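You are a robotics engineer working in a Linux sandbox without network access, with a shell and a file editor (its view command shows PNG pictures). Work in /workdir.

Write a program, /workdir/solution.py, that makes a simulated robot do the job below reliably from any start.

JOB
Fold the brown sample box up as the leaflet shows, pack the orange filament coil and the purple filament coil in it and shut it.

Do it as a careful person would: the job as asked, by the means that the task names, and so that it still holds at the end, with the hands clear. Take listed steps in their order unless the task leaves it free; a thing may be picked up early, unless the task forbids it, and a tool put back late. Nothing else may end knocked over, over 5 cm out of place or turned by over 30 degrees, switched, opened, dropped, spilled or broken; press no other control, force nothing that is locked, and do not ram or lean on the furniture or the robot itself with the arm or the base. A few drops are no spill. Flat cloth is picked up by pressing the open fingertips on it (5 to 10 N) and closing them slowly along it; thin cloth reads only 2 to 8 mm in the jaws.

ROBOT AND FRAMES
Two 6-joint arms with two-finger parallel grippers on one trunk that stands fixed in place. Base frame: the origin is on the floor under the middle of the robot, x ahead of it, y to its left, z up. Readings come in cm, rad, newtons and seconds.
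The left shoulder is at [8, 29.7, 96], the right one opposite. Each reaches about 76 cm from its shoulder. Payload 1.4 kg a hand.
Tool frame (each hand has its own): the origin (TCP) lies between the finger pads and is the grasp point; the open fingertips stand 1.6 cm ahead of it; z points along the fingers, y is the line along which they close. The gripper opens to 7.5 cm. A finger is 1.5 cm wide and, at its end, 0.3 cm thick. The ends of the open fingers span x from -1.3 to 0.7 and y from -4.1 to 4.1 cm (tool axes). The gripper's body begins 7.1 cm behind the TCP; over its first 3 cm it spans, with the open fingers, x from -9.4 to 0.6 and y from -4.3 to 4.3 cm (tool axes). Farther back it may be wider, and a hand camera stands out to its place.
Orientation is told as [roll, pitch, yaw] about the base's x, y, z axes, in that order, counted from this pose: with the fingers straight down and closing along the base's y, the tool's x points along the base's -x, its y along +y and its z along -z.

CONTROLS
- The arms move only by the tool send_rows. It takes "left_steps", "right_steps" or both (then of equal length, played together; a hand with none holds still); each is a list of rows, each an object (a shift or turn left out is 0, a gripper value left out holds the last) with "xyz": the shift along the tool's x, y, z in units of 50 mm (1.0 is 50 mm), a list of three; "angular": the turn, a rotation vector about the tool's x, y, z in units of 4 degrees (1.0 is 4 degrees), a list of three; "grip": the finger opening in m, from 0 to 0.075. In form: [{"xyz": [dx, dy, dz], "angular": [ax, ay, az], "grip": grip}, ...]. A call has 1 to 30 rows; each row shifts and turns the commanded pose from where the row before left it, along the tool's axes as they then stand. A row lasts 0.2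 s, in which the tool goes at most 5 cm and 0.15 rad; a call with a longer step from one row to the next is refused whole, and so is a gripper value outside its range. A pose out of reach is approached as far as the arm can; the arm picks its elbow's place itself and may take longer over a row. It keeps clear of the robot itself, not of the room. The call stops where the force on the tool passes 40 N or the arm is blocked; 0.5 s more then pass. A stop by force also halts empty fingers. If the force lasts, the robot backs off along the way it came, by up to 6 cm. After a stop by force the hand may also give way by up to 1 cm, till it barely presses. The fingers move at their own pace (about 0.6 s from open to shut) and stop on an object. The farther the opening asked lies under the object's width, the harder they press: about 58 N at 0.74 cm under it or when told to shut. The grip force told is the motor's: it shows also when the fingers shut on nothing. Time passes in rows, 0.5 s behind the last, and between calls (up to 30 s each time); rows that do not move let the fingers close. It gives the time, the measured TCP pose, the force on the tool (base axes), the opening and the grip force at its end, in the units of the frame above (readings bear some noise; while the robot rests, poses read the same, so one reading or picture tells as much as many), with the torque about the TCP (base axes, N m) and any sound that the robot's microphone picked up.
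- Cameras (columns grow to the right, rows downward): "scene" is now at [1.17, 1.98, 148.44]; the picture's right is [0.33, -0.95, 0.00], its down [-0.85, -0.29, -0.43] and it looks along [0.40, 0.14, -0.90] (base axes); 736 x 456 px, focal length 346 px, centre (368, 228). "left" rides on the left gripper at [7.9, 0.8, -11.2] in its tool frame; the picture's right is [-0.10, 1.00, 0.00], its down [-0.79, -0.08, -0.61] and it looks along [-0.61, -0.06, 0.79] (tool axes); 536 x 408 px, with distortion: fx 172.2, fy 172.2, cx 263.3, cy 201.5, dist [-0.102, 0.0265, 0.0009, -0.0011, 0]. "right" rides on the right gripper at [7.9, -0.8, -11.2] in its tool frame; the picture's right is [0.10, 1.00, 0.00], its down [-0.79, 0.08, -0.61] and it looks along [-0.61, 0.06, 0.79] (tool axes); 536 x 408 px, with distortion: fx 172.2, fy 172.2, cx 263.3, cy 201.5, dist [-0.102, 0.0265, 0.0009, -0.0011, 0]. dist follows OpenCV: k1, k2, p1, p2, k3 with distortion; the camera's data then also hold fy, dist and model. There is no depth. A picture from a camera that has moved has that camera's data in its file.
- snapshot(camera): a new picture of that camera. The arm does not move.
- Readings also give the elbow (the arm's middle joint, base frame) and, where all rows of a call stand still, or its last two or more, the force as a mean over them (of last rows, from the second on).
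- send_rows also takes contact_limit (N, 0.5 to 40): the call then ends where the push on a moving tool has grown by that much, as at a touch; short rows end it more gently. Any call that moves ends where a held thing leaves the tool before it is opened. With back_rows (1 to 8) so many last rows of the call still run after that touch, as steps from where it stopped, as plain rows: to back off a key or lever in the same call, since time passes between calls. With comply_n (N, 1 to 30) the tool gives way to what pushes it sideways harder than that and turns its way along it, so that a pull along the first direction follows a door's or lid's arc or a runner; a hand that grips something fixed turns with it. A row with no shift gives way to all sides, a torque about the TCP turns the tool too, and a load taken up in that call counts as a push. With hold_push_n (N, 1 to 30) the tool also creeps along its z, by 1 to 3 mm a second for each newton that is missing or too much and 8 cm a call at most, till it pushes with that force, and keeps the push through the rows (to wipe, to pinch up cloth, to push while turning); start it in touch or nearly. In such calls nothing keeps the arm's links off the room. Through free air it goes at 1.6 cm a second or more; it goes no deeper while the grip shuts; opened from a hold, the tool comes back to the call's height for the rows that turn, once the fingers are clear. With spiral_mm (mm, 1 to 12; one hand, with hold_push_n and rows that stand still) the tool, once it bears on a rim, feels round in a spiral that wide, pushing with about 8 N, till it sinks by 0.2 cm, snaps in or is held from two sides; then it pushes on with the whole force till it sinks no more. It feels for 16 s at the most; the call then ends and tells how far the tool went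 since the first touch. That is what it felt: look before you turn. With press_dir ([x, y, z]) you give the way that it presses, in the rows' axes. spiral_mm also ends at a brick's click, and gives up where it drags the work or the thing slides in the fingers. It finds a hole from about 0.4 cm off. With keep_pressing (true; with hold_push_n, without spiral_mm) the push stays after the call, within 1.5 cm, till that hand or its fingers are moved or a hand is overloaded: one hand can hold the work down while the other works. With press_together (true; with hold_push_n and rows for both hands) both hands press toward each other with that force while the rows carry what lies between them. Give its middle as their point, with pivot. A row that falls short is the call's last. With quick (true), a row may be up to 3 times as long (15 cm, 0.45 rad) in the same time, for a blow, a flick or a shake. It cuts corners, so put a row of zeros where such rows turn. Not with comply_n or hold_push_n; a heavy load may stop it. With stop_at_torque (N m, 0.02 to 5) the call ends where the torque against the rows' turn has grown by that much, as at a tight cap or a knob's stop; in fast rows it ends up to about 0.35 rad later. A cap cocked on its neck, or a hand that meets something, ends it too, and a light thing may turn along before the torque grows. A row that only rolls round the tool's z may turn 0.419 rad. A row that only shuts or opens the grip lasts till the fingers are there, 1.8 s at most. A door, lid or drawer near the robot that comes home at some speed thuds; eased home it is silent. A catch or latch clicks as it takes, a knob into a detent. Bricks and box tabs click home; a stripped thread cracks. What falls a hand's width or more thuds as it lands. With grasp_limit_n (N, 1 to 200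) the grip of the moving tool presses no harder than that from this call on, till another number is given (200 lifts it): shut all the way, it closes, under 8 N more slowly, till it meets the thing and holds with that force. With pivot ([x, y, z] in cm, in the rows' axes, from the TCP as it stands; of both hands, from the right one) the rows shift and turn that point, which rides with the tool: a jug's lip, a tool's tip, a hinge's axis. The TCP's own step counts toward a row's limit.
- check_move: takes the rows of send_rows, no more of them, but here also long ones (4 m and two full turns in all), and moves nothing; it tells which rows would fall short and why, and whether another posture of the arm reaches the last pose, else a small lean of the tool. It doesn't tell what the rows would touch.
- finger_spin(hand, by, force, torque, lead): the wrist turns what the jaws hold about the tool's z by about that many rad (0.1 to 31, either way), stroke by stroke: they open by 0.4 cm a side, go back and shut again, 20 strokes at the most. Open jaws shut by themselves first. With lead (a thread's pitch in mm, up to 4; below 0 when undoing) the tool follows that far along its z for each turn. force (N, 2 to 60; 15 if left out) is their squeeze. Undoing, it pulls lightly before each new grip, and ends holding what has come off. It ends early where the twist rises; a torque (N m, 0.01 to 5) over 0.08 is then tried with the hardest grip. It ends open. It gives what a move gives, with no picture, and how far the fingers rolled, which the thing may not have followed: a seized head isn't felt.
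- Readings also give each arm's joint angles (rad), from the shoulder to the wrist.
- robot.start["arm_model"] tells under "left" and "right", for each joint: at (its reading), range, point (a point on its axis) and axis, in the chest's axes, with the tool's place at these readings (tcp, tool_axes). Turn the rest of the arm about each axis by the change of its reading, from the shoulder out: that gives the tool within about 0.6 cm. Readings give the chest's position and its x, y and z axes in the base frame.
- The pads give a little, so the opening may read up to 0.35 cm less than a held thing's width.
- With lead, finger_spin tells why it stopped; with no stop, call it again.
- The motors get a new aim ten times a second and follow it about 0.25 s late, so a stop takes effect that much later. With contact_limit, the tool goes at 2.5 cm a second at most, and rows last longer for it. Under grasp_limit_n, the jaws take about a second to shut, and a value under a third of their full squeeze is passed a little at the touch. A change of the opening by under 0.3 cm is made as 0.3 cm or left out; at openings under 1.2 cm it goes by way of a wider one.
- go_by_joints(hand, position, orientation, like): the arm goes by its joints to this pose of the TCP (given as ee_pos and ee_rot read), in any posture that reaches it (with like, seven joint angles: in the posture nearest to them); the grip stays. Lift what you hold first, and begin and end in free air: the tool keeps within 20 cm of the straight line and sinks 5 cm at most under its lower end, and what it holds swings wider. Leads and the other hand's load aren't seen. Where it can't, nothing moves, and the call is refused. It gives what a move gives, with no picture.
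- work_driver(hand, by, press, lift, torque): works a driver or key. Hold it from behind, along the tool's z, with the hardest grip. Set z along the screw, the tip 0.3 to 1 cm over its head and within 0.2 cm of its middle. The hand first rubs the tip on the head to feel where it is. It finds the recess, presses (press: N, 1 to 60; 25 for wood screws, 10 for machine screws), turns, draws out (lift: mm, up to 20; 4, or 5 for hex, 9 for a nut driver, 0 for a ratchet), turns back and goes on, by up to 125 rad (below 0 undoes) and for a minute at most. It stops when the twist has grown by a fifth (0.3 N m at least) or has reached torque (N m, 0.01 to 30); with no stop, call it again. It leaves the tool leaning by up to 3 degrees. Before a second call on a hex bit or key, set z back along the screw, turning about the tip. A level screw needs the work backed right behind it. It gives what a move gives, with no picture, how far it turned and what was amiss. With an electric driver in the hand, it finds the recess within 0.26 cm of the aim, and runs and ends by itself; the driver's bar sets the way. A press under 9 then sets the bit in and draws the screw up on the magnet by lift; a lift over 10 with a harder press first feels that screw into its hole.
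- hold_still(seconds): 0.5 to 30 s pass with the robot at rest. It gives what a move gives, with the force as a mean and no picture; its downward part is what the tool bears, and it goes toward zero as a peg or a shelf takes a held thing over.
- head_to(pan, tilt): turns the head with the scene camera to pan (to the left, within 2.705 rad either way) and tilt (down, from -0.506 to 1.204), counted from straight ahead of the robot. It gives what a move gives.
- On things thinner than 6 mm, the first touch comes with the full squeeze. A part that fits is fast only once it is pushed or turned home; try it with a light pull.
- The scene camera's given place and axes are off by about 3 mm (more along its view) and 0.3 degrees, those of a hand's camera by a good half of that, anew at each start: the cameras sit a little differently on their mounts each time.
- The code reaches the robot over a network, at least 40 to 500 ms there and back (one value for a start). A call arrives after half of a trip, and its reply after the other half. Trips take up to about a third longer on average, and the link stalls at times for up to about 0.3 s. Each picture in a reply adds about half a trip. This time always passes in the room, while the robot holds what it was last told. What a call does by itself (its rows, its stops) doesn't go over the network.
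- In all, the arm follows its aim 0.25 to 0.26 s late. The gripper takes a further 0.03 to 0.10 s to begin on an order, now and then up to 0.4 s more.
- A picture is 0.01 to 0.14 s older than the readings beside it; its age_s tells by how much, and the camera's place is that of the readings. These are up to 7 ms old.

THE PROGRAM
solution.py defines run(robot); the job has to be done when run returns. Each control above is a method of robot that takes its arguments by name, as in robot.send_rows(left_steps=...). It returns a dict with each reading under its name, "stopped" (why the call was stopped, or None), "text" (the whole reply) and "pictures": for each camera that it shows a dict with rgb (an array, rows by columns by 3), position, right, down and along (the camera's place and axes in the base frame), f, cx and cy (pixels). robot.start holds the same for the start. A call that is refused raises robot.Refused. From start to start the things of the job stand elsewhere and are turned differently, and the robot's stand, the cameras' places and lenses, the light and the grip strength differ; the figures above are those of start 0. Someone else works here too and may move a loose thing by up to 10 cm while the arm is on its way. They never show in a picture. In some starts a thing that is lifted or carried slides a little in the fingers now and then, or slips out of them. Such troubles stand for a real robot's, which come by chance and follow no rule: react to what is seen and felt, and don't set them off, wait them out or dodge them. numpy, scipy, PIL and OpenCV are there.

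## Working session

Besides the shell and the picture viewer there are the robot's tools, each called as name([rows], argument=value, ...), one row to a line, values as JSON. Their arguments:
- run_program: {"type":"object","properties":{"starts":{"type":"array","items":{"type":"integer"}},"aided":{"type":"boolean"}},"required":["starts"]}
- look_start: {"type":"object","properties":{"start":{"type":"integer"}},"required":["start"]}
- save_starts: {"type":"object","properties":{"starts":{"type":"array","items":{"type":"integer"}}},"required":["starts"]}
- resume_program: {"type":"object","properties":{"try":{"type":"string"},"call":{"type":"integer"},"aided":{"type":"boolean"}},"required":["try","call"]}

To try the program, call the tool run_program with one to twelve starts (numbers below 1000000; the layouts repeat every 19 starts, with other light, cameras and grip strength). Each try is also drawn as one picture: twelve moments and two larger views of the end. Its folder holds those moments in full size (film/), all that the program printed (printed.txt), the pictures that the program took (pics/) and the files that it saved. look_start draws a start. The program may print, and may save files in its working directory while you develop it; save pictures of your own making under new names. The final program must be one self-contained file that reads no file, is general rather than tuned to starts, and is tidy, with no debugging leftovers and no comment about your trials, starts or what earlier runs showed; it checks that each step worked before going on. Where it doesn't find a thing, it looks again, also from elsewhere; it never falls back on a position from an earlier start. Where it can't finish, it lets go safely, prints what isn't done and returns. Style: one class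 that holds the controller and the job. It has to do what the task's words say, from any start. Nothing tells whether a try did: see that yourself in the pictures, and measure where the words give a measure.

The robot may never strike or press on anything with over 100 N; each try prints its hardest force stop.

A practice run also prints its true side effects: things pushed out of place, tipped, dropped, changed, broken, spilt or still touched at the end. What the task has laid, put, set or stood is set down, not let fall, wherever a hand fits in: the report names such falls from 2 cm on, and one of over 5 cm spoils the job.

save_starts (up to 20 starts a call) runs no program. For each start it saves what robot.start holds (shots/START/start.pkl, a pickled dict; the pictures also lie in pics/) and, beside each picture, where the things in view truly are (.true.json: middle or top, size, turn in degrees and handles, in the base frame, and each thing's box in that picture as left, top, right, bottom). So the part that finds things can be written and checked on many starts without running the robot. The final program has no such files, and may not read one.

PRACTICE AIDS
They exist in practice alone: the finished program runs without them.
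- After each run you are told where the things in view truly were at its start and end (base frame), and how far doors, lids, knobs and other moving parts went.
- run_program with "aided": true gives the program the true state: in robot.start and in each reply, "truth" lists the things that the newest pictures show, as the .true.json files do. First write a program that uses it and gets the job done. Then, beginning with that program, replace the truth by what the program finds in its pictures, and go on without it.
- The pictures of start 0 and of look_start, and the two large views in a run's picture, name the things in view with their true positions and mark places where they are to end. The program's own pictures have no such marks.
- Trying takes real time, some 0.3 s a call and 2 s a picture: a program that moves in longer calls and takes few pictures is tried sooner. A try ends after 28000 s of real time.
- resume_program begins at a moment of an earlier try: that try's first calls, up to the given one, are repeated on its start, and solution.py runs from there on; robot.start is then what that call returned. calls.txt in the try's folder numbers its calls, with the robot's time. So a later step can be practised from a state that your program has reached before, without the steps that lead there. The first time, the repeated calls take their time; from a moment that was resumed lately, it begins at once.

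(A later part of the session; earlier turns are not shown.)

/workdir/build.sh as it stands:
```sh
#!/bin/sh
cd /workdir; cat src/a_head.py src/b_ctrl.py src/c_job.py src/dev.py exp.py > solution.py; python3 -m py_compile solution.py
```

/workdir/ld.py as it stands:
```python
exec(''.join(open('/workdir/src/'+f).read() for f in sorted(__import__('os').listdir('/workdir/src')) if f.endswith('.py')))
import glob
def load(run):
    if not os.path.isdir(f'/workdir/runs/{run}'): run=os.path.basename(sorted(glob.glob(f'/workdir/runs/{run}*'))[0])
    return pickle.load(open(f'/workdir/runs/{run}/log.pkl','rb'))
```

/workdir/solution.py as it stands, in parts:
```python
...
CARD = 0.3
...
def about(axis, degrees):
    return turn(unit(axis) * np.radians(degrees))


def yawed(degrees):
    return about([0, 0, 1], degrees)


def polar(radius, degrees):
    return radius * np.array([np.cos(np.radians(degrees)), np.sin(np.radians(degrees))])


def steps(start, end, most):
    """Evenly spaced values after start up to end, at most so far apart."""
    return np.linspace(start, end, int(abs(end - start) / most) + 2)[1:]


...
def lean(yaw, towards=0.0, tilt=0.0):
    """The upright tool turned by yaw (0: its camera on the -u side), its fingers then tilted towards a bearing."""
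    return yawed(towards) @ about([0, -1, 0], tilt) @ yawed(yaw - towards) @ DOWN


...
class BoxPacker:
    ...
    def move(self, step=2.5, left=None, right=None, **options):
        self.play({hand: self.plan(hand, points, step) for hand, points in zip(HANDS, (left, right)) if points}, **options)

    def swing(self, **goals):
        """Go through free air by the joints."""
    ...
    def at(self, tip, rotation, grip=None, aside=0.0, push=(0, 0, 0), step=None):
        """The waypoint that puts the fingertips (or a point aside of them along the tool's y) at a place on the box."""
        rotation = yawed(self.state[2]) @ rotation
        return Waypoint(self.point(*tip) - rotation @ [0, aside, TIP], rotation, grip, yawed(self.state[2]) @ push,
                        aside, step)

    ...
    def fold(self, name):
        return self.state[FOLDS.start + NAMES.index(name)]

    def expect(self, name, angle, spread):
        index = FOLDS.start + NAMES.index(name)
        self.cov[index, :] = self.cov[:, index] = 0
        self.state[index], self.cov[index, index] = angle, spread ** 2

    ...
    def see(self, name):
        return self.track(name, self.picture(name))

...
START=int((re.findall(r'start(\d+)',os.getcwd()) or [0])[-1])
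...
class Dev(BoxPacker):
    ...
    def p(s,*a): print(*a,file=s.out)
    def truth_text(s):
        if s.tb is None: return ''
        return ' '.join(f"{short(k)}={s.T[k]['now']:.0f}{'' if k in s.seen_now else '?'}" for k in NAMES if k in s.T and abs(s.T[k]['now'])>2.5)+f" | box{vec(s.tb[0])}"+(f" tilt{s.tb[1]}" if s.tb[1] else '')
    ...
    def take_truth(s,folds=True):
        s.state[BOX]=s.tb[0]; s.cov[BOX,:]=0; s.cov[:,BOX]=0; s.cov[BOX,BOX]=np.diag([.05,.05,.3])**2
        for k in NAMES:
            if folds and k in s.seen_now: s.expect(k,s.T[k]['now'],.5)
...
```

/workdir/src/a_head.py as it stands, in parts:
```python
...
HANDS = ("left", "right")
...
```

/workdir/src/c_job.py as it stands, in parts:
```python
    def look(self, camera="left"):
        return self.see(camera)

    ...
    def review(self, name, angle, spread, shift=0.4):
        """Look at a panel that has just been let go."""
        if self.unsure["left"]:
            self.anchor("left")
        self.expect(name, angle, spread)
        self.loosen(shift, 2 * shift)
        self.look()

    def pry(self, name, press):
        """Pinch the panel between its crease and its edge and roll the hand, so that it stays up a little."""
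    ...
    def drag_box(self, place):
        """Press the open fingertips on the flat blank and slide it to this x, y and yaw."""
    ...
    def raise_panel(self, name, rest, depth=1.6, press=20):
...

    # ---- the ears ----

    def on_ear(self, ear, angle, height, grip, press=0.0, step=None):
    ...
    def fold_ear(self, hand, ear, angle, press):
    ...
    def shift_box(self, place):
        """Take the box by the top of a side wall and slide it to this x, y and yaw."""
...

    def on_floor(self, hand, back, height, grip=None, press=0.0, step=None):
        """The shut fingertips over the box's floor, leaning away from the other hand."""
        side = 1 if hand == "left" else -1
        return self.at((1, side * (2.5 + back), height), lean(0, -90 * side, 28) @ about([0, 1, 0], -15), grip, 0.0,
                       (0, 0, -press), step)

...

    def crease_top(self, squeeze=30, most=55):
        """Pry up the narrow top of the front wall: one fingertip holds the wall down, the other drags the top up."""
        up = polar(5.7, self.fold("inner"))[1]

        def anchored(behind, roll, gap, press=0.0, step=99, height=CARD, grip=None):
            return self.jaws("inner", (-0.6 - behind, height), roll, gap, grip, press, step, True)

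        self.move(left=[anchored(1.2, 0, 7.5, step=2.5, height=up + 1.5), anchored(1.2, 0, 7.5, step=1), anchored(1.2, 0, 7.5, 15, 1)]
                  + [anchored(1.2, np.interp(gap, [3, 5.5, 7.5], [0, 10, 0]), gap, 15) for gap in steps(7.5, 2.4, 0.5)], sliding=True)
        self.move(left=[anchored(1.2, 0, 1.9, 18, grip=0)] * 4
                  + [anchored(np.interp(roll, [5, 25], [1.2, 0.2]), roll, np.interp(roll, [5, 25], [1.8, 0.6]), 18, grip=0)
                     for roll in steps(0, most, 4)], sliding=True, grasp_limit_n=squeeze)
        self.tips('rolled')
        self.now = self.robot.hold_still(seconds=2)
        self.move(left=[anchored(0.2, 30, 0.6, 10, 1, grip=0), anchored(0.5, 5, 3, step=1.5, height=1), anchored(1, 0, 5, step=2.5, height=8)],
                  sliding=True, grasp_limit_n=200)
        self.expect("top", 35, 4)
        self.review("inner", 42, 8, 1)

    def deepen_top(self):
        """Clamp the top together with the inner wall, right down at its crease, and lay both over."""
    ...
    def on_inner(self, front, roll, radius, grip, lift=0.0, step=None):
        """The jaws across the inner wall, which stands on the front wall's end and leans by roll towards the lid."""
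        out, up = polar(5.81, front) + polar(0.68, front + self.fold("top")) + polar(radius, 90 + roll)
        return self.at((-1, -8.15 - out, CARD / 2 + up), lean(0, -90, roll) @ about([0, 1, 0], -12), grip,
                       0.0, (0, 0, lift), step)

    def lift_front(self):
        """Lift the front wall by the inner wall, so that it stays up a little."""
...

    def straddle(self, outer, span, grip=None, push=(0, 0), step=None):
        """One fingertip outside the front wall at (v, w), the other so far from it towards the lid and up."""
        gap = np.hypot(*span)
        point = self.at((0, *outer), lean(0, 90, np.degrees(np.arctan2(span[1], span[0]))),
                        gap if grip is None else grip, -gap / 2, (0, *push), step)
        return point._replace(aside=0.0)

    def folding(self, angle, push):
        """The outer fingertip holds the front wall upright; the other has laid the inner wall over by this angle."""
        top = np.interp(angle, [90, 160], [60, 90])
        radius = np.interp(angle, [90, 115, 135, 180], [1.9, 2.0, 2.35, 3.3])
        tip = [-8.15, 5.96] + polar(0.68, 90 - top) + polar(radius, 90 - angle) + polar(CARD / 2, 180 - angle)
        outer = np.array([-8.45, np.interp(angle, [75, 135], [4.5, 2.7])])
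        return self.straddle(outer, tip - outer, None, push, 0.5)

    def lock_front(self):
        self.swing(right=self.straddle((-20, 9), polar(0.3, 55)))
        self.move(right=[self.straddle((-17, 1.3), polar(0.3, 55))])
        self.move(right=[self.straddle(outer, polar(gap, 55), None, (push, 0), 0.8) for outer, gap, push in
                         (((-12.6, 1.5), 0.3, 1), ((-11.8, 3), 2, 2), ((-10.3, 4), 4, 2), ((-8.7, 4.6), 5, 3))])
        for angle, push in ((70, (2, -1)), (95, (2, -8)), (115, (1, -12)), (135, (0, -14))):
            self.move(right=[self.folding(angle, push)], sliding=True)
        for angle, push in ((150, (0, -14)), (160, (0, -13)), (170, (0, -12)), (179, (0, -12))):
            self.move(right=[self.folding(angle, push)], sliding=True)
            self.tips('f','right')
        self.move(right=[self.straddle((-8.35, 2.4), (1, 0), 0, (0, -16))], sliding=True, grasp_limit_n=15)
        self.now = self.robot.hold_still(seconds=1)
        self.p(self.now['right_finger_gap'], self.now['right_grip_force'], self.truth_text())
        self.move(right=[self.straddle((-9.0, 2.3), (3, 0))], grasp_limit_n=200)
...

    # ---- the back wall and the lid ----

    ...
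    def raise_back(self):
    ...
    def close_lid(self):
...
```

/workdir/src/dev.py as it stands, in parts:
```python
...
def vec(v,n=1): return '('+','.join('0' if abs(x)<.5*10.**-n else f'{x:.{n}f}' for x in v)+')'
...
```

```bash
cd /workdir && cp c_job_033.py src/c_job.py && python3 - <<'EOF'
import re
s=open('src/c_job.py').read()
# --- sides
s=s.replace('''    # ---- the ears ----
''','''    def on_side(self, side, angle, radius, force=0.0, step=None):
        """The shut fingertips on the outside of a side wall that stands at this angle."""
        out, up = polar(radius, angle) + polar(CARD / 2, angle - 90) + [0.3, CARD / 2]
        along, down = polar(force, angle + 90)
        return self.at((side * (7.65 + out), 4, up), lean(-90, -90, 18), 0, 0.0, (side * along, 0, down), step)

    def lay_side(self, side, angle, press):
        """While the right hand holds the box down, lay a side wall over onto the floor, so that it springs back upright."""
        name = ("side", side)
        out = polar(5.8, self.fold(name))[0]

        def outside(out, up, step=None):
            return self.on_side(side, 90, up, 0, step)._replace(position=self.on_side(side, 90, up).position
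                                                                + yawed(self.state[2]) @ [side * out, 0, 0])

        self.swing(left=outside(out + 1.5, 10))
        self.hold_floor("right", -3 * side, 4)
        self.move(left=[outside(out + 1.5, 4.2), outside(out, 4.2, 0.8), self.on_side(side, 90, 4.3, 3, 0.7)])
        for a0, a1 in ((90, 125), (125, 150), (150, angle)):
            self.move(left=[self.on_side(side, a, 4.3, np.interp(a, [90, 125, 150, angle], [3, 5, 9, press]), 99) for a in steps(a0, a1, 5)])
        self.now = self.robot.hold_still(seconds=1.5)
        self.move(left=[self.on_side(side, a, 4.3, 0, 99) for a in steps(angle, 90, 10)] + [outside(1.2, 4.5), outside(1.2, 10)])
        self.leave_floor("right", -3 * side, 4)
        self.review(name, 0.6 * angle - 8, 6, 0.5)

    # ---- the ears ----
''')
a=s.index('    def on_floor'); b=s.index('    def crease_top')
s=s[:a]+'''    def on_floor(self, hand, u, v, height, press=0.0, step=None):
        """The shut fingertips over the box's floor, so far from its middle towards that hand, leaning away from the other."""
        side = 1 if hand == "left" else -1
        return self.at((u, side * v, height), lean(0, -90 * side, 28) @ about([0, 1, 0], -15), 0, 0.0, (0, 0, -press), step)

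    def hold_floor(self, hand, u=1, v=2.5):
        self.swing(**{hand: self.on_floor(hand, u, v + 1.5, 10)})
        self.see(hand)
        self.move(**{hand: [self.on_floor(hand, u, v, 2), self.on_floor(hand, u, v, CARD, step=0.7),
                            self.on_floor(hand, u, v, CARD, 20)]})

    def leave_floor(self, hand, u=1, v=2.5):
        self.move(**{hand: [self.on_floor(hand, u, v, CARD), self.on_floor(hand, u, v + 1.5, 10), self.on_floor(hand, u, v + 14, 14)]})

'''+s[b:]
a=s.index('    def straddle'); b=s.index('    # ---- the back wall')
s=s[:a]+'''    def straddle(self, outer, span, grip=None, push=(0, 0), step=None):
        """One fingertip outside the front wall at (v, w), the other so far from it towards the lid and up."""
        gap = np.hypot(*span)
        rotation = lean(0, 90, np.degrees(np.arctan2(span[1], span[0]))) @ about([0, 1, 0], -10)
        return self.at((0, *outer), rotation, gap if grip is None else grip, -gap / 2, (0, *push), step)._replace(aside=0.0)

    def on_front(self, angle, radius, span, force):
        outer = [-8.15, CARD / 2] + polar(radius, 180 - angle) + polar(CARD / 2, 270 - angle)
        return self.straddle(outer, span, None, polar(force, 90 - angle), 0.6)

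    def lock_front(self):
        shut = polar(CARD, 55)
        self.swing(right=self.straddle((-20, 9), shut))
        self.move(right=[self.straddle((-17, 1.3), shut), self.straddle((-12.6, 1.5), shut, step=0.8)]
                  + [self.on_front(angle, 3.9, shut, force) for angle, force in ((35, 2), (55, 3), (72, 4), (88, 4))])
        self.now = self.robot.hold_still(seconds=1)
        self.move(right=[self.straddle((-13.5, 3.2), shut), self.straddle((-13.5, 3.2), polar(7.5, 58))])
        self.move(right=[self.on_front(angle, 4.4, polar(7.5, roll), force) for angle, roll, force in ((50, 55, 1), (70, 52, 3), (90, 45, 4))])
        for outer, inner, push in ((4.5, 7.3, (4, 0)), (4.4, 6, (2, -6)), (4, 5, (1, -9)), (3.6, 4, (0, -9)), (2.6, 2.6, (0, -9))):
            self.move(right=[self.straddle((-8.3, outer), (3.1, inner - outer), None, push, 0.4)], sliding=True)
        self.move(right=[self.straddle((-8.3, 1), (gap, 0), None, (0, -8), 0.4) for gap in (2.6, 2.2, 1.8, 1.4, 1)], sliding=True)
        self.move(right=[self.straddle((-8.3, 1), (1, 0), 0, (0, -8))] * 3, sliding=True, grasp_limit_n=12)
        self.now = self.robot.hold_still(seconds=1)
        self.p(self.now['right_finger_gap'], self.now['right_grip_force'], self.truth_text())
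        self.move(right=[self.straddle((-9.3, 1.5), (3, 0))], grasp_limit_n=200)
        self.move(right=[self.straddle((-9.3, 9), (3, 0))])

'''+s[b:]
open('src/c_job.py','w').write(s)
EOF
cat > exp.py <<'EOF'
EDGE={0:21,2:30,5:30,8:30,10:30,17:30,9:25,13:35,14:35,15:35}
def calib(d):
    for k in range(2):
        d.swing(left=d.at((-3,12+3*k,10-4*k),lean(-10-40*k,-30,15+20*k),0)); d.see('left')
def experiment(d):
    X=max(38,EDGE.get(START%19,0)+8.5)
    flap,wing={12:(100,90),31:(82,90)}.get(START,(100,92))
    d.use_truth=True
    d.take_truth(); d.swing(right=d.at((-8,-45,22),lean(0),0)); calib(d)
    for k in range(3):
        d.drag_box(np.array([X,16,0])); d.take_truth()
        if abs(d.state[2])<4: break
    d.raise_panel('inner',26)
    for k in range(2):
        if d.fold('inner')<33: d.pry('inner',17)
    d.crease_top(30,55)
    d.deepen_top()
    d.swing(left=d.at((0,16,14),lean(0),0))
    for k in range(2):
        d.swing(right=d.at((-3,-24-3*k,14-3*k),lean(30+30*k,60,10+15*k),7.5)); d.see('right')
    for side in (-1,1):
        d.raise_panel(('side',side),62)
        d.lay_side(side,*{12:(165,12),31:(175,16)}.get(START,(170,14)))
    for ear in (('ear',1,1),('ear',-1,1),('ear',-1,-1)): d.fold_ear('left',ear,148,9)
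    d.shift_box((X,9,0))
    d.swing(left=d.at((0,16,14),lean(0),0))
    d.fold_ear('right',('ear',1,-1),148,9)
    d.swing(right=d.on_inner(0,0,10,4.5)); d.look('right')
    d.hold_floor('left'); d.lift_front()
    d.expect('front',27,6); d.expect('inner',d.fold('inner'),5); d.look('right')
    d.lock_front(); d.leave_floor('left')
    if d.T['front']['now']<85: return
    for k in ('front','top','inner',('side',1),('side',-1),('ear',1,-1),('ear',-1,-1)): d.expect(k,d.T[k]['now'],2)
    d.look('right'); d.swing(right=d.at((0,-20,14),lean(0),0))
    d.raise_panel('flap',flap)
    d.raise_panel(('wing',-1),wing)
    d.raise_panel(('wing',1),wing)
    d.shift_box((X,9,0))
    d.raise_back()
    d.close_lid()
    d.now=d.robot.hold_still(seconds=3); d.see('scene')
EOF
./build.sh; python3 -c "import ast;ast.parse(open('solution.py').read())"
```

```text
(no output)
```

run_program(starts=[12,31,16,2,13], aided=true)

```text
start 12: the program ran to its end; ended at 160 s after 72 calls; force stops 0; side effects: sample box is still touched; picture: runs/040_start12/film.png
truly, at the start (base frame, cm): brown sample box middle [36.4, 14.1, 74.2], turned -5.0 degrees; orange filament coil middle [32.3, -21.4, 74.8], turned 78.0 degrees; brown sample box inside top [36.4, 14.3, 74.3], turned -5.0 degrees; purple filament coil middle [61.8, -16.3, 74.8], turned -154.0 degrees; brown sample box left side middle [25.9, 15.0, 74.2], turned to -0.0 degrees (shut 90.0, open 0.0); brown sample box left front ear middle [25.0, 4.3, 74.2], turned to 0.0 degrees (shut 90.0, open 0.0); brown sample box front wall middle [35.5, 3.1, 74.2], turned to 0.0 degrees (shut 90.0, open 0.0); brown sample box wall top middle [35.2, -0.1, 74.2], turned to -0.0 degrees (shut 90.0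, open 0.0); brown sample box inner wall middle [35.0, -3.3, 74.2], turned to -0.0 degrees (shut 90.0, open 0.0); brown sample box left back ear middle [26.8, 25.7, 74.2], turned to -0.0 degrees (shut 90.0, open 0.0); brown sample box back wall middle [37.3, 25.2, 74.2], turned to -0.1 degrees (shut 90.0, open 0.0); brown sample box right side middle [46.9, 13.3, 74.2], turned to -0.0 degrees (shut 90.0, open 0.0); brown sample box right front ear middle [46.0, 2.5, 74.2], turned to 0.0 degrees (shut 90.0, open 0.0); brown sample box right back ear middle [47.8, 24.0, 74.2], turned to -0.0 degrees (shut 90.0, open 0.0); brown sample box lid middle [38.2, 35.7, 74.2], turned to 0.0 degrees (shut 90.0, open 0.0); brown sample box left lid wing middle [28.8, 36.8, 74.2], turned to -0.0 degrees (shut 90.0, open 0.0)
truly, at the end (base frame, cm): brown sample box middle [40.1, 16.7, 74.1], turned 0.0 degrees; orange filament coil middle [32.3, -21.4, 74.8], turned 78.0 degrees; brown sample box inside top [40.1, 16.9, 74.3], turned 0.0 degrees; purple filament coil middle [61.8, -16.3, 74.8], turned -154.0 degrees; brown sample box front wall middle [40.1, 5.6, 74.2], turned to 0.0 degrees (shut 90.0, open 0.0); brown sample box right side middle [50.7, 16.6, 74.2], turned to 0.6 degrees (shut 90.0, open 0.0); brown sample box inner wall middle [40.1, 2.7, 77.6], turned to 37.7 degrees (shut 90.0, open 0.0); brown sample box wall top middle [40.1, 2.5, 74.5], turned to 58.4 degrees (shut 90.0, open 0.0); brown sample box right front ear middle [50.7, 5.9, 74.2], turned to 0.3 degrees (shut 90.0, open 0.0); brown sample box left side middle [31.1, 16.7, 76.7], turned to 61.0 degrees (shut 90.0, open 0.0); brown sample box left back ear middle [31.1, 27.5, 76.7], turned to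 0.3 degrees (shut 90.0, open 0.0); brown sample box left front ear middle [31.0, 6.0, 76.7], turned to -1.4 degrees (shut 90.0, open 0.0); brown sample box back wall middle [40.2, 27.8, 74.2], turned to 0.0 degrees (shut 90.0, open 0.0); brown sample box right back ear middle [50.7, 27.4, 74.2], turned to 0.4 degrees (shut 90.0, open 0.0); brown sample box left lid wing middle [30.8, 38.7, 74.2], turned to 0.1 degrees (shut 90.0, open 0.0); brown sample box lid middle [40.2, 38.3, 74.1], turned to -0.0 degrees (shut 90.0, open 0.0)
truly, parts that move: brown sample box left side turns from 90 (shut) to 0 (open) degrees: -0 at the start, -0 to 111.5 on the way, 61 at the end; brown sample box left front ear turns from 90 (shut) to 0 (open) degrees: 0 at the start, -14.2 to 0.3 on the way, -1.4 at the end; brown sample box front wall turns from 90 (shut) to 0 (open) degrees: 0 at the start, -0.3 to 0.5 on the way, 0 at the end; brown sample box wall top turns from 90 (shut) to 0 (open) degrees: -0 at the start, -0.4 to 108.2 on the way, 58.4 at the end; brown sample box inner wall turns from 90 (shut) to 0 (open) degrees: -0 at the start, -0 to 75 on the way, 37.7 at the end; brown sample box left back ear turns from 90 (shut) to 0 (open) degrees: -0 at the start, -0 to 0.4 on the way, 0.3 at the end; brown sample box back wall turns from 90 (shut) to 0 (open) degrees: -0.1 at the start, -0.1 to 0.2 on the way, 0 at the end; brown sample box right side turns from 90 (shut) to 0 (open) degrees: -0 at the start, -0 to 0.6 on the way, 0.6 at the end
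EXCEPTION

start 31: the program ran to its end; ended at 153 s after 64 calls; force stops 0; side effects: sample box is still touched; picture: runs/040_start31/film.png
truly, at the start (base frame, cm): brown sample box middle [36.4, 14.1, 74.2], turned -5.0 degrees; orange filament coil middle [32.3, -21.4, 74.8], turned 78.0 degrees; brown sample box inside top [36.4, 14.3, 74.3], turned -5.0 degrees; purple filament coil middle [61.8, -16.3, 74.8], turned -154.0 degrees; brown sample box left side middle [25.9, 15.0, 74.2], turned to -0.0 degrees (shut 90.0, open 0.0); brown sample box left front ear middle [25.0, 4.3, 74.2], turned to 0.0 degrees (shut 90.0, open 0.0); brown sample box front wall middle [35.5, 3.1, 74.2], turned to 0.0 degrees (shut 90.0, open 0.0); brown sample box left back ear middle [26.8, 25.7, 74.2], turned to -0.0 degrees (shut 90.0, open 0.0); brown sample box back wall middle [37.3, 25.2, 74.2], turned to -0.1 degrees (shut 90.0, open 0.0); brown sample box wall top middle [35.2, -0.1, 74.2], turned to -0.0 degrees (shut 90.0, open 0.0); brown sample box right side middle [46.9, 13.3, 74.2], turned to -0.0 degrees (shut 90.0, open 0.0); brown sample box inner wall middle [35.0, -3.3, 74.2], turned to -0.0 degrees (shut 90.0, open 0.0); brown sample box right front ear middle [46.0, 2.5, 74.2], turned to 0.0 degrees (shut 90.0, open 0.0); brown sample box right back ear middle [47.8, 24.0, 74.2], turned to -0.0 degrees (shut 90.0, open 0.0); brown sample box lid middle [38.2, 35.7, 74.2], turned to 0.0 degrees (shut 90.0, open 0.0); brown sample box left lid wing middle [28.8, 36.8, 74.2], turned to -0.0 degrees (shut 90.0, open 0.0)
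truly, at the end (base frame, cm): brown sample box middle [37.6, 16.4, 74.1], turned -3.0 degrees; orange filament coil middle [32.3, -21.4, 74.8], turned 78.0 degrees; brown sample box inside top [37.7, 16.5, 74.3], turned -3.0 degrees; purple filament coil middle [61.8, -16.3, 74.8], turned -154.0 degrees; brown sample box front wall middle [37.2, 5.3, 74.2], turned to 0.0 degrees (shut 90.0, open 0.0); brown sample box inner wall middle [37.0, 2.5, 77.6], turned to 40.1 degrees (shut 90.0, open 0.0); brown sample box right side middle [48.2, 15.9, 74.2], turned to 0.4 degrees (shut 90.0, open 0.0); brown sample box wall top middle [37.0, 2.2, 74.5], turned to 58.8 degrees (shut 90.0, open 0.0); brown sample box right front ear middle [47.7, 5.1, 74.2], turned to 0.3 degrees (shut 90.0, open 0.0); brown sample box left side middle [28.6, 16.8, 76.7], turned to 61.2 degrees (shut 90.0, open 0.0); brown sample box left back ear middle [29.1, 27.5, 76.7], turned to 0.4 degrees (shut 90.0, open 0.0); brown sample box left front ear middle [28.1, 6.0, 76.7], turned to -1.3 degrees (shut 90.0, open 0.0); brown sample box back wall middle [38.1, 27.4, 74.1], turned to 0.0 degrees (shut 90.0, open 0.0); brown sample box right back ear middle [48.7, 26.7, 74.2], turned to 0.3 degrees (shut 90.0, open 0.0); brown sample box left lid wing middle [29.2, 38.7, 74.2], turned to 0.1 degrees (shut 90.0, open 0.0); brown sample box lid middle [38.6, 38.0, 74.1], turned to -0.0 degrees (shut 90.0, open 0.0)
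truly, parts that move: brown sample box left side turns from 90 (shut) to 0 (open) degrees: -0 at the start, -0 to 111.4 on the way, 61.2 at the end; brown sample box left front ear turns from 90 (shut) to 0 (open) degrees: 0 at the start, -15 to 0.1 on the way, -1.3 at the end; brown sample box front wall turns from 90 (shut) to 0 (open) degrees: 0 at the start, -0.2 to 0.7 on the way, 0 at the end; brown sample box left back ear turns from 90 (shut) to 0 (open) degrees: -0 at the start, -0 to 0.5 on the way, 0.4 at the end; brown sample box back wall turns from 90 (shut) to 0 (open) degrees: -0.1 at the start, -0.1 to 0.2 on the way, 0 at the end; brown sample box wall top turns from 90 (shut) to 0 (open) degrees: -0 at the start, -0.5 to 109.8 on the way, 58.8 at the end; brown sample box right side turns from 90 (shut) to 0 (open) degrees: -0 at the start, -0 to 0.5 on the way, 0.4 at the end; brown sample box inner wall turns from 90 (shut) to 0 (open) degrees: -0 at the start, -0 to 77.1 on the way, 40.1 at the end
EXCEPTION

start 16: the program ran to its end; ended at 178 s after 82 calls; force stops 0; side effects: sample box is still touched; picture: runs/040_start16/film.png
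truly, at the start (base frame, cm): brown sample box middle [38.9, 18.0, 74.1], turned 15.0 degrees; orange filament coil middle [33.9, -20.4, 74.8], turned -92.0 degrees; brown sample box inside top [38.9, 18.2, 74.3], turned 15.0 degrees; purple filament coil middle [50.0, -16.6, 74.8], turned 62.0 degrees; brown sample box left side middle [28.7, 15.3, 74.1], turned to -0.0 degrees (shut 90.0, open 0.0); brown sample box left front ear middle [31.5, 4.9, 74.1], turned to -0.0 degrees (shut 90.0, open 0.0); brown sample box left back ear middle [26.0, 25.7, 74.1], turned to 0.0 degrees (shut 90.0, open 0.0); brown sample box front wall middle [41.7, 7.3, 74.1], turned to -0.0 degrees (shut 90.0, open 0.0); brown sample box back wall middle [36.1, 28.7, 74.1], turned to -0.0 degrees (shut 90.0, open 0.0); brown sample box wall top middle [42.6, 4.2, 74.1], turned to -0.0 degrees (shut 90.0, open 0.0); brown sample box inner wall middle [43.4, 1.1, 74.1], turned to -0.0 degrees (shut 90.0, open 0.0); brown sample box right side middle [49.1, 20.7, 74.1], turned to -0.0 degrees (shut 90.0, open 0.0); brown sample box right front ear middle [51.9, 10.3, 74.1], turned to -0.0 degrees (shut 90.0, open 0.0); brown sample box right back ear middle [46.4, 31.1, 74.1], turned to 0.0 degrees (shut 90.0, open 0.0); brown sample box left lid wing middle [24.2, 36.9, 74.1], turned to 0.0 degrees (shut 90.0, open 0.0); brown sample box lid middle [33.4, 38.9, 74.1], turned to -0.0 degrees (shut 90.0, open 0.0)
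truly, at the end (base frame, cm): brown sample box middle [37.8, 18.2, 74.1], turned 10.0 degrees; orange filament coil middle [33.9, -20.4, 74.8], turned -92.0 degrees; brown sample box inside top [37.8, 18.3, 74.3], turned 10.0 degrees; brown sample box front wall middle [39.8, 7.3, 74.2], turned to 0.0 degrees (shut 90.0, open 0.0); brown sample box right side middle [48.2, 20.1, 74.2], turned to 0.6 degrees (shut 90.0, open 0.0); brown sample box right front ear middle [50.1, 9.5, 74.2], turned to 0.3 degrees (shut 90.0, open 0.0); brown sample box inner wall middle [40.3, 4.7, 77.5], turned to 53.9 degrees (shut 90.0, open 0.0); brown sample box wall top middle [40.3, 4.2, 74.4], turned to 49.8 degrees (shut 90.0, open 0.0); brown sample box left side middle [28.9, 16.6, 76.7], turned to 61.2 degrees (shut 90.0, open 0.0); brown sample box left back ear middle [27.0, 27.2, 76.7], turned to 0.3 degrees (shut 90.0, open 0.0); brown sample box left front ear middle [30.6, 6.0, 76.6], turned to -4.3 degrees (shut 90.0, open 0.0); brown sample box back wall middle [35.9, 29.1, 74.1], turned to 0.0 degrees (shut 90.0, open 0.0); brown sample box right back ear middle [46.3, 30.6, 74.2], turned to 0.4 degrees (shut 90.0, open 0.0); brown sample box left lid wing middle [24.6, 38.1, 74.2], turned to 0.0 degrees (shut 90.0, open 0.0); brown sample box lid middle [34.0, 39.5, 74.2], turned to -0.0 degrees (shut 90.0, open 0.0); brown sample box right lid wing middle [43.2, 41.5, 74.2], turned to 0.2 degrees (shut 90.0, open 0.0)
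truly, parts that move: brown sample box left side turns from 90 (shut) to 0 (open) degrees: -0 at the start, -0 to 111.3 on the way, 61.2 at the end; brown sample box left front ear turns from 90 (shut) to 0 (open) degrees: -0 at the start, -16 to 0.4 on the way, -4.3 at the end; brown sample box left back ear turns from 90 (shut) to 0 (open) degrees: 0 at the start, 0 to 0.3 on the way, 0.3 at the end; brown sample box front wall turns from 90 (shut) to 0 (open) degrees: -0 at the start, -0.3 to 0.7 on the way, 0 at the end; brown sample box back wall turns from 90 (shut) to 0 (open) degrees: -0 at the start, -0.2 to 0.2 on the way, 0 at the end; brown sample box wall top turns from 90 (shut) to 0 (open) degrees: -0 at the start, -0.5 to 95.9 on the way, 49.8 at the end; brown sample box inner wall turns from 90 (shut) to 0 (open) degrees: -0 at the start, -0 to 101.2 on the way, 53.9 at the end; brown sample box right side turns from 90 (shut) to 0 (open) degrees: -0 at the start, -0 to 0.6 on the way, 0.6 at the end
EXCEPTION

start 2: the program ran to its end; ended at 204 s after 79 calls; force stops 0; side effects: sample box is still touched; picture: runs/040_start2/film.png
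truly, at the start (base frame, cm): brown sample box middle [43.1, 3.7, 74.1], turned -8.0 degrees; orange filament coil middle [42.2, -23.3, 74.8], turned -42.0 degrees; brown sample box inside top [43.1, 3.9, 74.3], turned -8.0 degrees; purple filament coil middle [64.9, -17.3, 74.8], turned 81.0 degrees; brown sample box left back ear middle [34.2, 15.8, 74.1], turned to 0.0 degrees (shut 90.0, open 0.0); brown sample box left side middle [32.7, 5.2, 74.1], turned to -0.0 degrees (shut 90.0, open 0.0); brown sample box back wall middle [44.7, 14.7, 74.1], turned to -0.0 degrees (shut 90.0, open 0.0); brown sample box left lid wing middle [36.8, 26.8, 74.1], turned to 0.0 degrees (shut 90.0, open 0.0); brown sample box left front ear middle [31.2, -5.5, 74.1], turned to -0.0 degrees (shut 90.0, open 0.0); brown sample box inner wall middle [40.7, -13.6, 74.1], turned to -0.0 degrees (shut 90.0, open 0.0); brown sample box lid middle [46.1, 25.1, 74.1], turned to 0.0 degrees (shut 90.0, open 0.0); brown sample box wall top middle [41.1, -10.5, 74.1], turned to -0.0 degrees (shut 90.0, open 0.0); brown sample box front wall middle [41.6, -7.3, 74.1], turned to -0.0 degrees (shut 90.0, open 0.0); brown sample box right back ear middle [55.1, 12.9, 74.1], turned to 0.0 degrees (shut 90.0, open 0.0); brown sample box right side middle [53.6, 2.2, 74.1], turned to -0.0 degrees (shut 90.0, open 0.0); brown sample box right lid wing middle [55.5, 24.2, 74.1], turned to 0.0 degrees (shut 90.0, open 0.0)
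truly, at the end (base frame, cm): brown sample box middle [38.1, 17.1, 74.1], turned -5.0 degrees; brown sample box inside top [38.1, 17.2, 74.3], turned -5.0 degrees; purple filament coil middle [64.9, -17.3, 74.8], turned 81.0 degrees; brown sample box front wall middle [37.1, 6.0, 74.1], turned to 0.0 degrees (shut 90.0, open 0.0); brown sample box right side middle [48.6, 16.1, 74.2], turned to 0.6 degrees (shut 90.0, open 0.0); brown sample box inner wall middle [36.8, 3.3, 77.5], turned to 46.3 degrees (shut 90.0, open 0.0); brown sample box right front ear middle [47.6, 5.4, 74.2], turned to 0.4 degrees (shut 90.0, open 0.0); brown sample box wall top middle [36.8, 3.0, 74.4], turned to 54.0 degrees (shut 90.0, open 0.0); brown sample box left side middle [29.1, 17.9, 76.7], turned to 61.2 degrees (shut 90.0, open 0.0); brown sample box left back ear middle [30.1, 28.6, 76.7], turned to 0.3 degrees (shut 90.0, open 0.0); brown sample box left front ear middle [28.0, 7.2, 76.7], turned to -1.4 degrees (shut 90.0, open 0.0); brown sample box back wall middle [39.1, 28.1, 74.1], turned to 0.0 degrees (shut 90.0, open 0.0); brown sample box right back ear middle [49.6, 26.8, 74.2], turned to 0.5 degrees (shut 90.0, open 0.0); brown sample box left lid wing middle [30.7, 39.8, 74.2], turned to 0.1 degrees (shut 90.0, open 0.0); brown sample box lid middle [40.1, 38.6, 74.1], turned to -0.0 degrees (shut 90.0, open 0.0); brown sample box right lid wing middle [49.5, 38.1, 74.2], turned to 0.3 degrees (shut 90.0, open 0.0)
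truly, parts that move: brown sample box left back ear turns from 90 (shut) to 0 (open) degrees: 0 at the start, 0 to 0.3 on the way, 0.3 at the end; brown sample box left side turns from 90 (shut) to 0 (open) degrees: -0 at the start, -0 to 111 on the way, 61.2 at the end; brown sample box back wall turns from 90 (shut) to 0 (open) degrees: -0 at the start, -0.1 to 0.2 on the way, 0 at the end; brown sample box left lid wing turns from 90 (shut) to 0 (open) degrees: 0 at the start, 0 to 0.2 on the way, 0.1 at the end; brown sample box left front ear turns from 90 (shut) to 0 (open) degrees: -0 at the start, -14.8 to 0.2 on the way, -1.4 at the end; brown sample box inner wall turns from 90 (shut) to 0 (open) degrees: -0 at the start, -0 to 84 on the way, 46.3 at the end; brown sample box lid turns from 90 (shut) to 0 (open) degrees: 0 at the start, -0.1 to 0 on the way, -0 at the end; brown sample box wall top turns from 90 (shut) to 0 (open) degrees: -0 at the start, -0.5 to 100.2 on the way, 54 at the end
EXCEPTION

start 13: the program ran to its end; ended at 268 s after 110 calls; force stops 0; side effects: none; picture: runs/040_start13/film.png
truly, at the start (base frame, cm): brown sample box middle [51.3, 15.1, 74.1], turned 33.0 degrees; orange filament coil middle [48.6, -16.8, 74.8], turned -157.0 degrees; brown sample box inside top [51.2, 15.3, 74.3], turned 33.0 degrees; purple filament coil middle [65.6, -14.6, 74.8], turned -63.0 degrees; brown sample box left back ear middle [36.6, 18.4, 74.1], turned to 0.0 degrees (shut 90.0, open 0.0); brown sample box left lid wing middle [31.5, 28.4, 74.1], turned to 0.0 degrees (shut 90.0, open 0.0); brown sample box back wall middle [45.3, 24.4, 74.1], turned to -0.0 degrees (shut 90.0, open 0.0); brown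 sample box left side middle [42.4, 9.4, 74.1], turned to -0.0 degrees (shut 90.0, open 0.0); brown sample box lid middle [39.6, 33.3, 74.1], turned to -0.0 degrees (shut 90.0, open 0.0); brown sample box lid flap middle [34.1, 41.7, 74.1], turned to 0.0 degrees (shut 90.0, open 0.0); brown sample box right back ear middle [54.3, 29.9, 74.1], turned to 0.0 degrees (shut 90.0, open 0.0); brown sample box right lid wing middle [47.3, 38.7, 74.1], turned to 0.0 degrees (shut 90.0, open 0.0); brown sample box left front ear middle [48.3, 0.4, 74.1], turned to -0.0 degrees (shut 90.0, open 0.0); brown sample box right side middle [60.2, 20.9, 74.1], turned to -0.0 degrees (shut 90.0, open 0.0); brown sample box front wall middle [57.3, 5.8, 74.1], turned to -0.0 degrees (shut 90.0, open 0.0); brown sample box wall top middle [59.1, 3.1, 74.1], turned to -0.0 degrees (shut 90.0, open 0.0)
truly, at the end (base frame, cm): brown sample box middle [46.8, 16.1, 74.1], turned 24.0 degrees; brown sample box inside top [46.7, 16.3, 74.3], turned 24.0 degrees; purple filament coil middle [65.6, -14.6, 74.8], turned -63.0 degrees; brown sample box front wall middle [51.3, 6.0, 74.2], turned to 0.0 degrees (shut 90.0, open 0.0); brown sample box wall top middle [52.7, 3.1, 74.2], turned to 0.3 degrees (shut 90.0, open 0.0); brown sample box right front ear middle [60.8, 10.7, 74.2], turned to 0.4 degrees (shut 90.0, open 0.0); brown sample box right side middle [56.4, 20.5, 74.2], turned to 0.2 degrees (shut 90.0, open 0.0); brown sample box left side middle [38.5, 12.4, 76.7], turned to 61.3 degrees (shut 90.0, open 0.0); brown sample box left back ear middle [34.1, 22.2, 76.7], turned to 0.2 degrees (shut 90.0, open 0.0); brown sample box left front ear middle [43.0, 2.6, 76.7], turned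 to 0.2 degrees (shut 90.0, open 0.0); brown sample box inner wall middle [54.0, 0.2, 74.2], turned to -0.0 degrees (shut 90.0, open 0.0); brown sample box back wall middle [42.2, 26.2, 74.1], turned to -0.0 degrees (shut 90.0, open 0.0); brown sample box right back ear middle [52.0, 30.3, 74.2], turned to 1.1 degrees (shut 90.0, open 0.0); brown sample box left lid wing middle [29.1, 32.3, 74.1], turned to -0.0 degrees (shut 90.0, open 0.0); brown sample box lid middle [37.9, 35.8, 74.1], turned to -0.0 degrees (shut 90.0, open 0.0); brown sample box right lid wing middle [46.3, 40.0, 74.2], turned to 0.1 degrees (shut 90.0, open 0.0)
truly, parts that move: brown sample box left back ear turns from 90 (shut) to 0 (open) degrees: 0 at the start, 0 to 0.3 on the way, 0.2 at the end; brown sample box left lid wing turns from 90 (shut) to 0 (open) degrees: 0 at the start, 0 to 0 on the way, -0 at the end; brown sample box back wall turns from 90 (shut) to 0 (open) degrees: -0 at the start, -0.1 to 0.2 on the way, -0 at the end; brown sample box left side turns from 90 (shut) to 0 (open) degrees: -0 at the start, -0 to 110.7 on the way, 61.3 at the end; brown sample box lid turns from 90 (shut) to 0 (open) degrees: -0 at the start, -0.2 to 0.1 on the way, -0 at the end; brown sample box lid flap turns from 90 (shut) to 0 (open) degrees: 0 at the start, 0 to 0 on the way, 0 at the end; brown sample box right back ear turns from 90 (shut) to 0 (open) degrees: 0 at the start, 0 to 1.1 on the way, 1.1 at the end; brown sample box right lid wing turns from 90 (shut) to 0 (open) degrees: 0 at the start, 0 to 0.1 on the way, 0.1 at the end
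EXCEPTION
```

```bash
cd /workdir && python3 tr.py 040_start31 60 99 | cut -c1-160 | grep -v "^File\|^self\|^~\|^\^\|^try" ; for s in 12 16 2 13; do grep -h "Halted:" runs/040_start$s/trace.txt; done; python3 tr.py 040_start13 0 22 t;  python3 tr.py 040_start16 0 22 t
```

```text
#60 L(-4.7,3.0,9.0) d(0,-0.2,0.2) F(1,0,-2) g7.5
#61 L(-12.5,4.1,10.1) d(0.3,-0.2,0.2) F(4,-2,0) g0.0
#62 R(2.9,-5.6,10.0) d(0.3,0,0.2) F(-5,-6,0) g0.0
#63 see r 0.82 err(0.0,0.0,-0.1)
TEXT stopped in row 13 (right hand): the arm was blocked (hand on something outside); CMD=MEAS
#64 R(2.9,-4.3,0.4) d(0,0,0) F(-1,-2,4) g0.0
Traceback (most recent call last):
d.lay_side(side,*{12:(165,12),31:(175,16)}.get(START,(170,14)))
if ok: raise ok
raise Halted(stopped or "out of reach")
<run_path>.Halted: stopped in row 13 (right hand): the arm was blocked (hand on something outside); the commanded pose is now the measured one

<run_path>.Halted: stopped in row 13 (right hand): the arm was blocked (hand on something outside); the commanded pose is now the measured one
<run_path>.Halted: stopped in row 13 (right hand): the arm was blocked (hand on something outside); the commanded pose is now the measured one
<run_path>.Halted: stopped in row 13 (right hand): the arm was blocked (hand on something outside); the commanded pose is now the measured one
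<run_path>.Halted: stopped in row 13 (right hand): the arm was blocked (hand on something outside); the commanded pose is now the measured one
#2 R(-19.3,-39.1,21.1) d(-0.3,0.6,-0.5) F(-6,4,-3) g0.0 MISS 13.7  box(51.3,15.1,32.8)
#4 L(-3.2,12.1,10.0) d(0.2,0,-0.2) F(0,-1,2) g0.0
#5 see l 0.80 err(0.0,0.0,0.0)
#6 L(-3.2,15.2,5.9) d(-0.1,0.2,-0.2) F(3,-3,-2) g0.0
#7 see l 0.82 err(0.0,0.0,0.1)
#8 L(-5.7,2.7,8.0) d(-0.1,0.1,0.1) F(-5,5,-1) g7.5
#9 see l 0.74 err(0.0,0.0,0.1)
#10 L(-6.0,3.0,0.3) d(0.2,-0.3,-0.1) F(-1,-1,12) g7.5
#11 L(-6.0,3.0,8.0) d(-0.5,-0.5,-0.1) F(0,0,-2) g7.5  box(46.4,17.6,25.4)
#12 see l 0.22 err(-2.9,-1.6,-25.4)
#13 L(-6.0,3.0,8.0) d(-0.6,0.1,0.2) F(-5,5,0) g7.5
#14 see l 0.73 err(0.0,0.0,0.1)
#15 L(-6.0,3.0,0.3) d(0.1,-0.3,-0.1) F(0,-1,10) g7.5
#16 L(-6.0,3.0,8.0) d(-0.4,0.1,-0.2) F(-1,-1,-3) g7.5  box(45.4,18.3,24.2)
#17 see l 0.18 err(-1.9,-2.3,-24.2)
#18 L(-5.4,3.0,8.0) d(-0.5,0.6,0) F(-5,2,0) g7.5
#19 see l 0.74 err(0.0,0.0,0.1)
#20 L(-5.4,3.0,0.3) d(0.3,0,-0.1) F(2,-1,12) g7.5
#21 L(-5.4,3.0,8.0) d(-0.1,0.2,-0.2) F(0,0,-2) g7.5
#22 see l 0.16 err(-1.9,-2.3,-24.1)
#2 R(-8.0,-45.0,22.0) d(0.7,0.3,0) F(-7,1,-4) g0.0  box(38.9,18.0,14.8)
#4 L(-3.2,12.1,10.0) d(-0.1,0.2,-0.2) F(5,-2,-1) g0.0
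#5 see l 0.79 err(0.0,0.0,0.0)
#6 L(-3.2,15.1,5.9) d(-0.1,0,0) F(3,-3,-1) g0.0
#7 see l 0.82 err(0.0,0.0,0.0)
#8 L(1.5,2.8,7.9) d(-0.2,0.2,0) F(-5,4,0) g7.5
#9 see l 0.76 err(0.0,0.0,0.0)
#10 L(1.1,3.0,0.3) d(0.3,0,0) F(0,2,12) g7.5
#11 L(1.1,3.0,8.0) d(0,0.1,-0.1) F(-0,-1,-2) g7.5  box(38.3,16.5,11.9)
#12 see l 0.73 err(-0.1,0.1,0.0)
#13 L(1.7,3.0,8.0) d(-0.6,0.4,-0.3) F(5,-4,-1) g7.5
#14 see l 0.77 err(0.0,0.0,0.1)
#15 L(1.7,3.0,0.3) d(0.1,0,0) F(-1,0,12) g7.5
#16 L(1.7,3.0,8.0) d(-0.3,0.3,-0.2) F(1,1,-3) g7.5
#17 see l 0.69 err(-0.2,0.0,-0.2)
#18 L(1.8,3.0,8.0) d(0.2,0.1,-0.4) F(5,-3,-1) g7.5
#19 see l 0.76 err(0.0,0.0,0.1)
#20 L(1.8,3.0,0.3) d(0.3,0,-0.1) F(1,-2,13) g7.5
#21 L(1.8,3.0,8.0) d(-0.3,0.3,-0.3) F(-0,0,-2) g7.5  box(38.0,16.1,10.6)
#22 see l 0.72 err(-0.2,-0.1,-0.8)
```

```bash
cd /workdir && cat > f3.py <<'EOF'
exec(open('ld.py').read())
rows=[]
for d in sorted(glob.glob('runs/0[2-4]*')):
    try: log=pickle.load(open(d+'/log.pkl','rb'))
    except Exception: continue
    for e in log:
        if e['call']!='send_rows' or 'sent' not in e: continue
        r=e['reply']
        for h in HANDS:
            if h+'_steps' not in e['kw']: continue
            dist=np.linalg.norm(e['sent'][h][0]-r[h+'_ee_pos'])
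            st=r['stopped'] or ''
            if 'blocked' in st and h in st:
                m=re.search(r'row (\d+)',r['text']); n=len(e['kw'][h+'_steps'])
                print(d[5:],e['n'],h,'row',m and m[1],'/',n,'dist %.1f'%dist,vec(e['sent'][h][0]-r[h+'_ee_pos']),vec(e['push'][h],0),st[16:60])
            elif not st: rows.append((dist,d[5:],e['n'],h,vec(e['sent'][h][0]-r[h+'_ee_pos']),vec(e['push'][h],0),vec(r[h+'_contact_force'],0)))
rows.sort(reverse=True)
for r in rows[:12]: print('%.1f'%r[0],*r[1:])
EOF
python3 f3.py 2>&1 | tail -40
```

```text
025_start35 240 right row 13 / 13 dist 26.1 (-10.9,-16.1,-17.4) (0,0,-20) 3 (right hand): the arm was blocked (hand on
033_start31 82 left row 23 / 23 dist 13.1 (-11.3,2.3,-6.3) (0,0,-22) 3 (left hand): the arm was blocked (hand on 
033_start50 86 left row 23 / 23 dist 13.2 (-11.3,2.1,-6.5) (0,0,-22) 3 (left hand): the arm was blocked (hand on 
034_start12 50 left row 6 / 6 dist 16.8 (-13.7,4.3,-8.6) (0,0,-20)  (left hand): the arm was blocked (hand on s
034_start12 56 left row 6 / 6 dist 16.1 (-13.3,4.2,-8.0) (0,0,-20)  (left hand): the arm was blocked (hand on s
034_start31 43 left row 23 / 23 dist 13.9 (-10.5,2.7,-8.8) (0,0,-17) 3 (left hand): the arm was blocked (hand on 
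034_start31 48 left row 23 / 23 dist 14.1 (-10.6,3.0,-8.8) (0,0,-17) 3 (left hand): the arm was blocked (hand on 
034_start31 54 left row 6 / 6 dist 18.8 (-15.4,4.5,-9.8) (0,0,-20)  (left hand): the arm was blocked (hand on s
034_start31 60 left row 6 / 6 dist 17.8 (-14.7,4.2,-9.0) (0,0,-20)  (left hand): the arm was blocked (hand on s
034_start31 66 left row 6 / 6 dist 17.0 (-14.2,4.2,-8.3) (0,0,-20)  (left hand): the arm was blocked (hand on s
034_start31 72 left row 6 / 6 dist 16.2 (-13.6,4.1,-7.8) (0,0,-20)  (left hand): the arm was blocked (hand on s
034_start31 78 left row 6 / 6 dist 15.5 (-13.0,4.2,-7.3) (0,0,-20)  (left hand): the arm was blocked (hand on s
034_start50 49 left row 6 / 6 dist 17.1 (-14.1,4.5,-8.5) (0,0,-20)  (left hand): the arm was blocked (hand on s
034_start50 55 left row 6 / 6 dist 16.2 (-13.6,4.3,-7.8) (0,0,-20)  (left hand): the arm was blocked (hand on s
034_start50 61 left row 6 / 6 dist 15.2 (-12.7,4.3,-7.3) (0,0,-20)  (left hand): the arm was blocked (hand on s
035_start31 82 left row 23 / 23 dist 13.1 (-11.3,2.3,-6.3) (0,0,-22) 3 (left hand): the arm was blocked (hand on 
036_start31 82 left row 23 / 23 dist 13.1 (-11.3,2.3,-6.3) (0,0,-22) 3 (left hand): the arm was blocked (hand on 
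036_start31 160 right row 4 / 4 dist 13.2 (-2.8,-5.6,-11.6) (0,0,-20)  (right hand): the arm was blocked (hand on 
037_start31 82 left row 23 / 23 dist 13.1 (-11.3,2.3,-6.3) (0,0,-22) 3 (left hand): the arm was blocked (hand on 
038_start31 82 left row 23 / 23 dist 13.1 (-11.3,2.3,-6.3) (0,0,-22) 3 (left hand): the arm was blocked (hand on 
038_start31 171 right row 3 / 3 dist 13.1 (-2.8,-6.2,-11.2) (0,0,-18)  (right hand): the arm was blocked (forearm 
039_start31 82 left row 23 / 23 dist 13.1 (-11.3,2.3,-6.3) (0,0,-22) 3 (left hand): the arm was blocked (hand on 
040_start12 72 right row 13 / 13 dist 19.3 (-9.4,-12.2,-11.6) (0,0,-20) 3 (right hand): the arm was blocked (hand on
040_start13 110 right row 13 / 13 dist 19.1 (-8.6,-10.1,-13.7) (0,0,-20) 3 (right hand): the arm was blocked (hand on
040_start16 82 right row 13 / 13 dist 20.2 (-8.9,-12.9,-12.7) (0,0,-20) 3 (right hand): the arm was blocked (hand on
040_start2 79 right row 13 / 13 dist 20.4 (-9.7,-13.6,-11.6) (0,0,-20) 3 (right hand): the arm was blocked (hand on
040_start31 64 right row 13 / 13 dist 18.9 (-9.0,-12.5,-10.9) (0,0,-20) 3 (right hand): the arm was blocked (hand on
17.7 032_start12 36 left (8.8,-15.4,0.9) (0,0,0) (2,-3,0)
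14.8 030_start12 140 right (-0.8,14.7,2.0) (0,0,0) (1,0,2)
14.5 037_start31 148 right (-0.1,11.3,9.1) (0,0,0) (-2,-1,2)
14.4 031_start12 140 right (-3.0,8.5,-11.3) (0,0,0) (1,0,2)
14.0 025_start35 229 left (-12.5,-1.7,-6.0) (0,0,-22) (3,2,25)
13.6 034_start12 62 left (-11.5,3.7,-6.3) (0,0,-20) (2,2,25)
13.5 040_start13 76 left (-7.4,4.6,-10.3) (0,0,-18) (-0,1,22)
13.4 025_start35 215 left (-10.8,-1.4,-7.8) (0,0,-17) (-1,-2,26)
13.4 034_start50 67 left (-11.3,3.9,-6.0) (0,0,-20) (7,2,23)
13.1 034_start31 84 left (-11.2,3.5,-5.7) (0,0,-20) (6,1,21)
13.0 027_start16 30 left (-6.3,7.6,-8.5) (0,0,-22) (1,-6,25)
13.0 026_start35 121 left (-7.5,7.3,-7.7) (0,0,-22) (-1,0,24)
```

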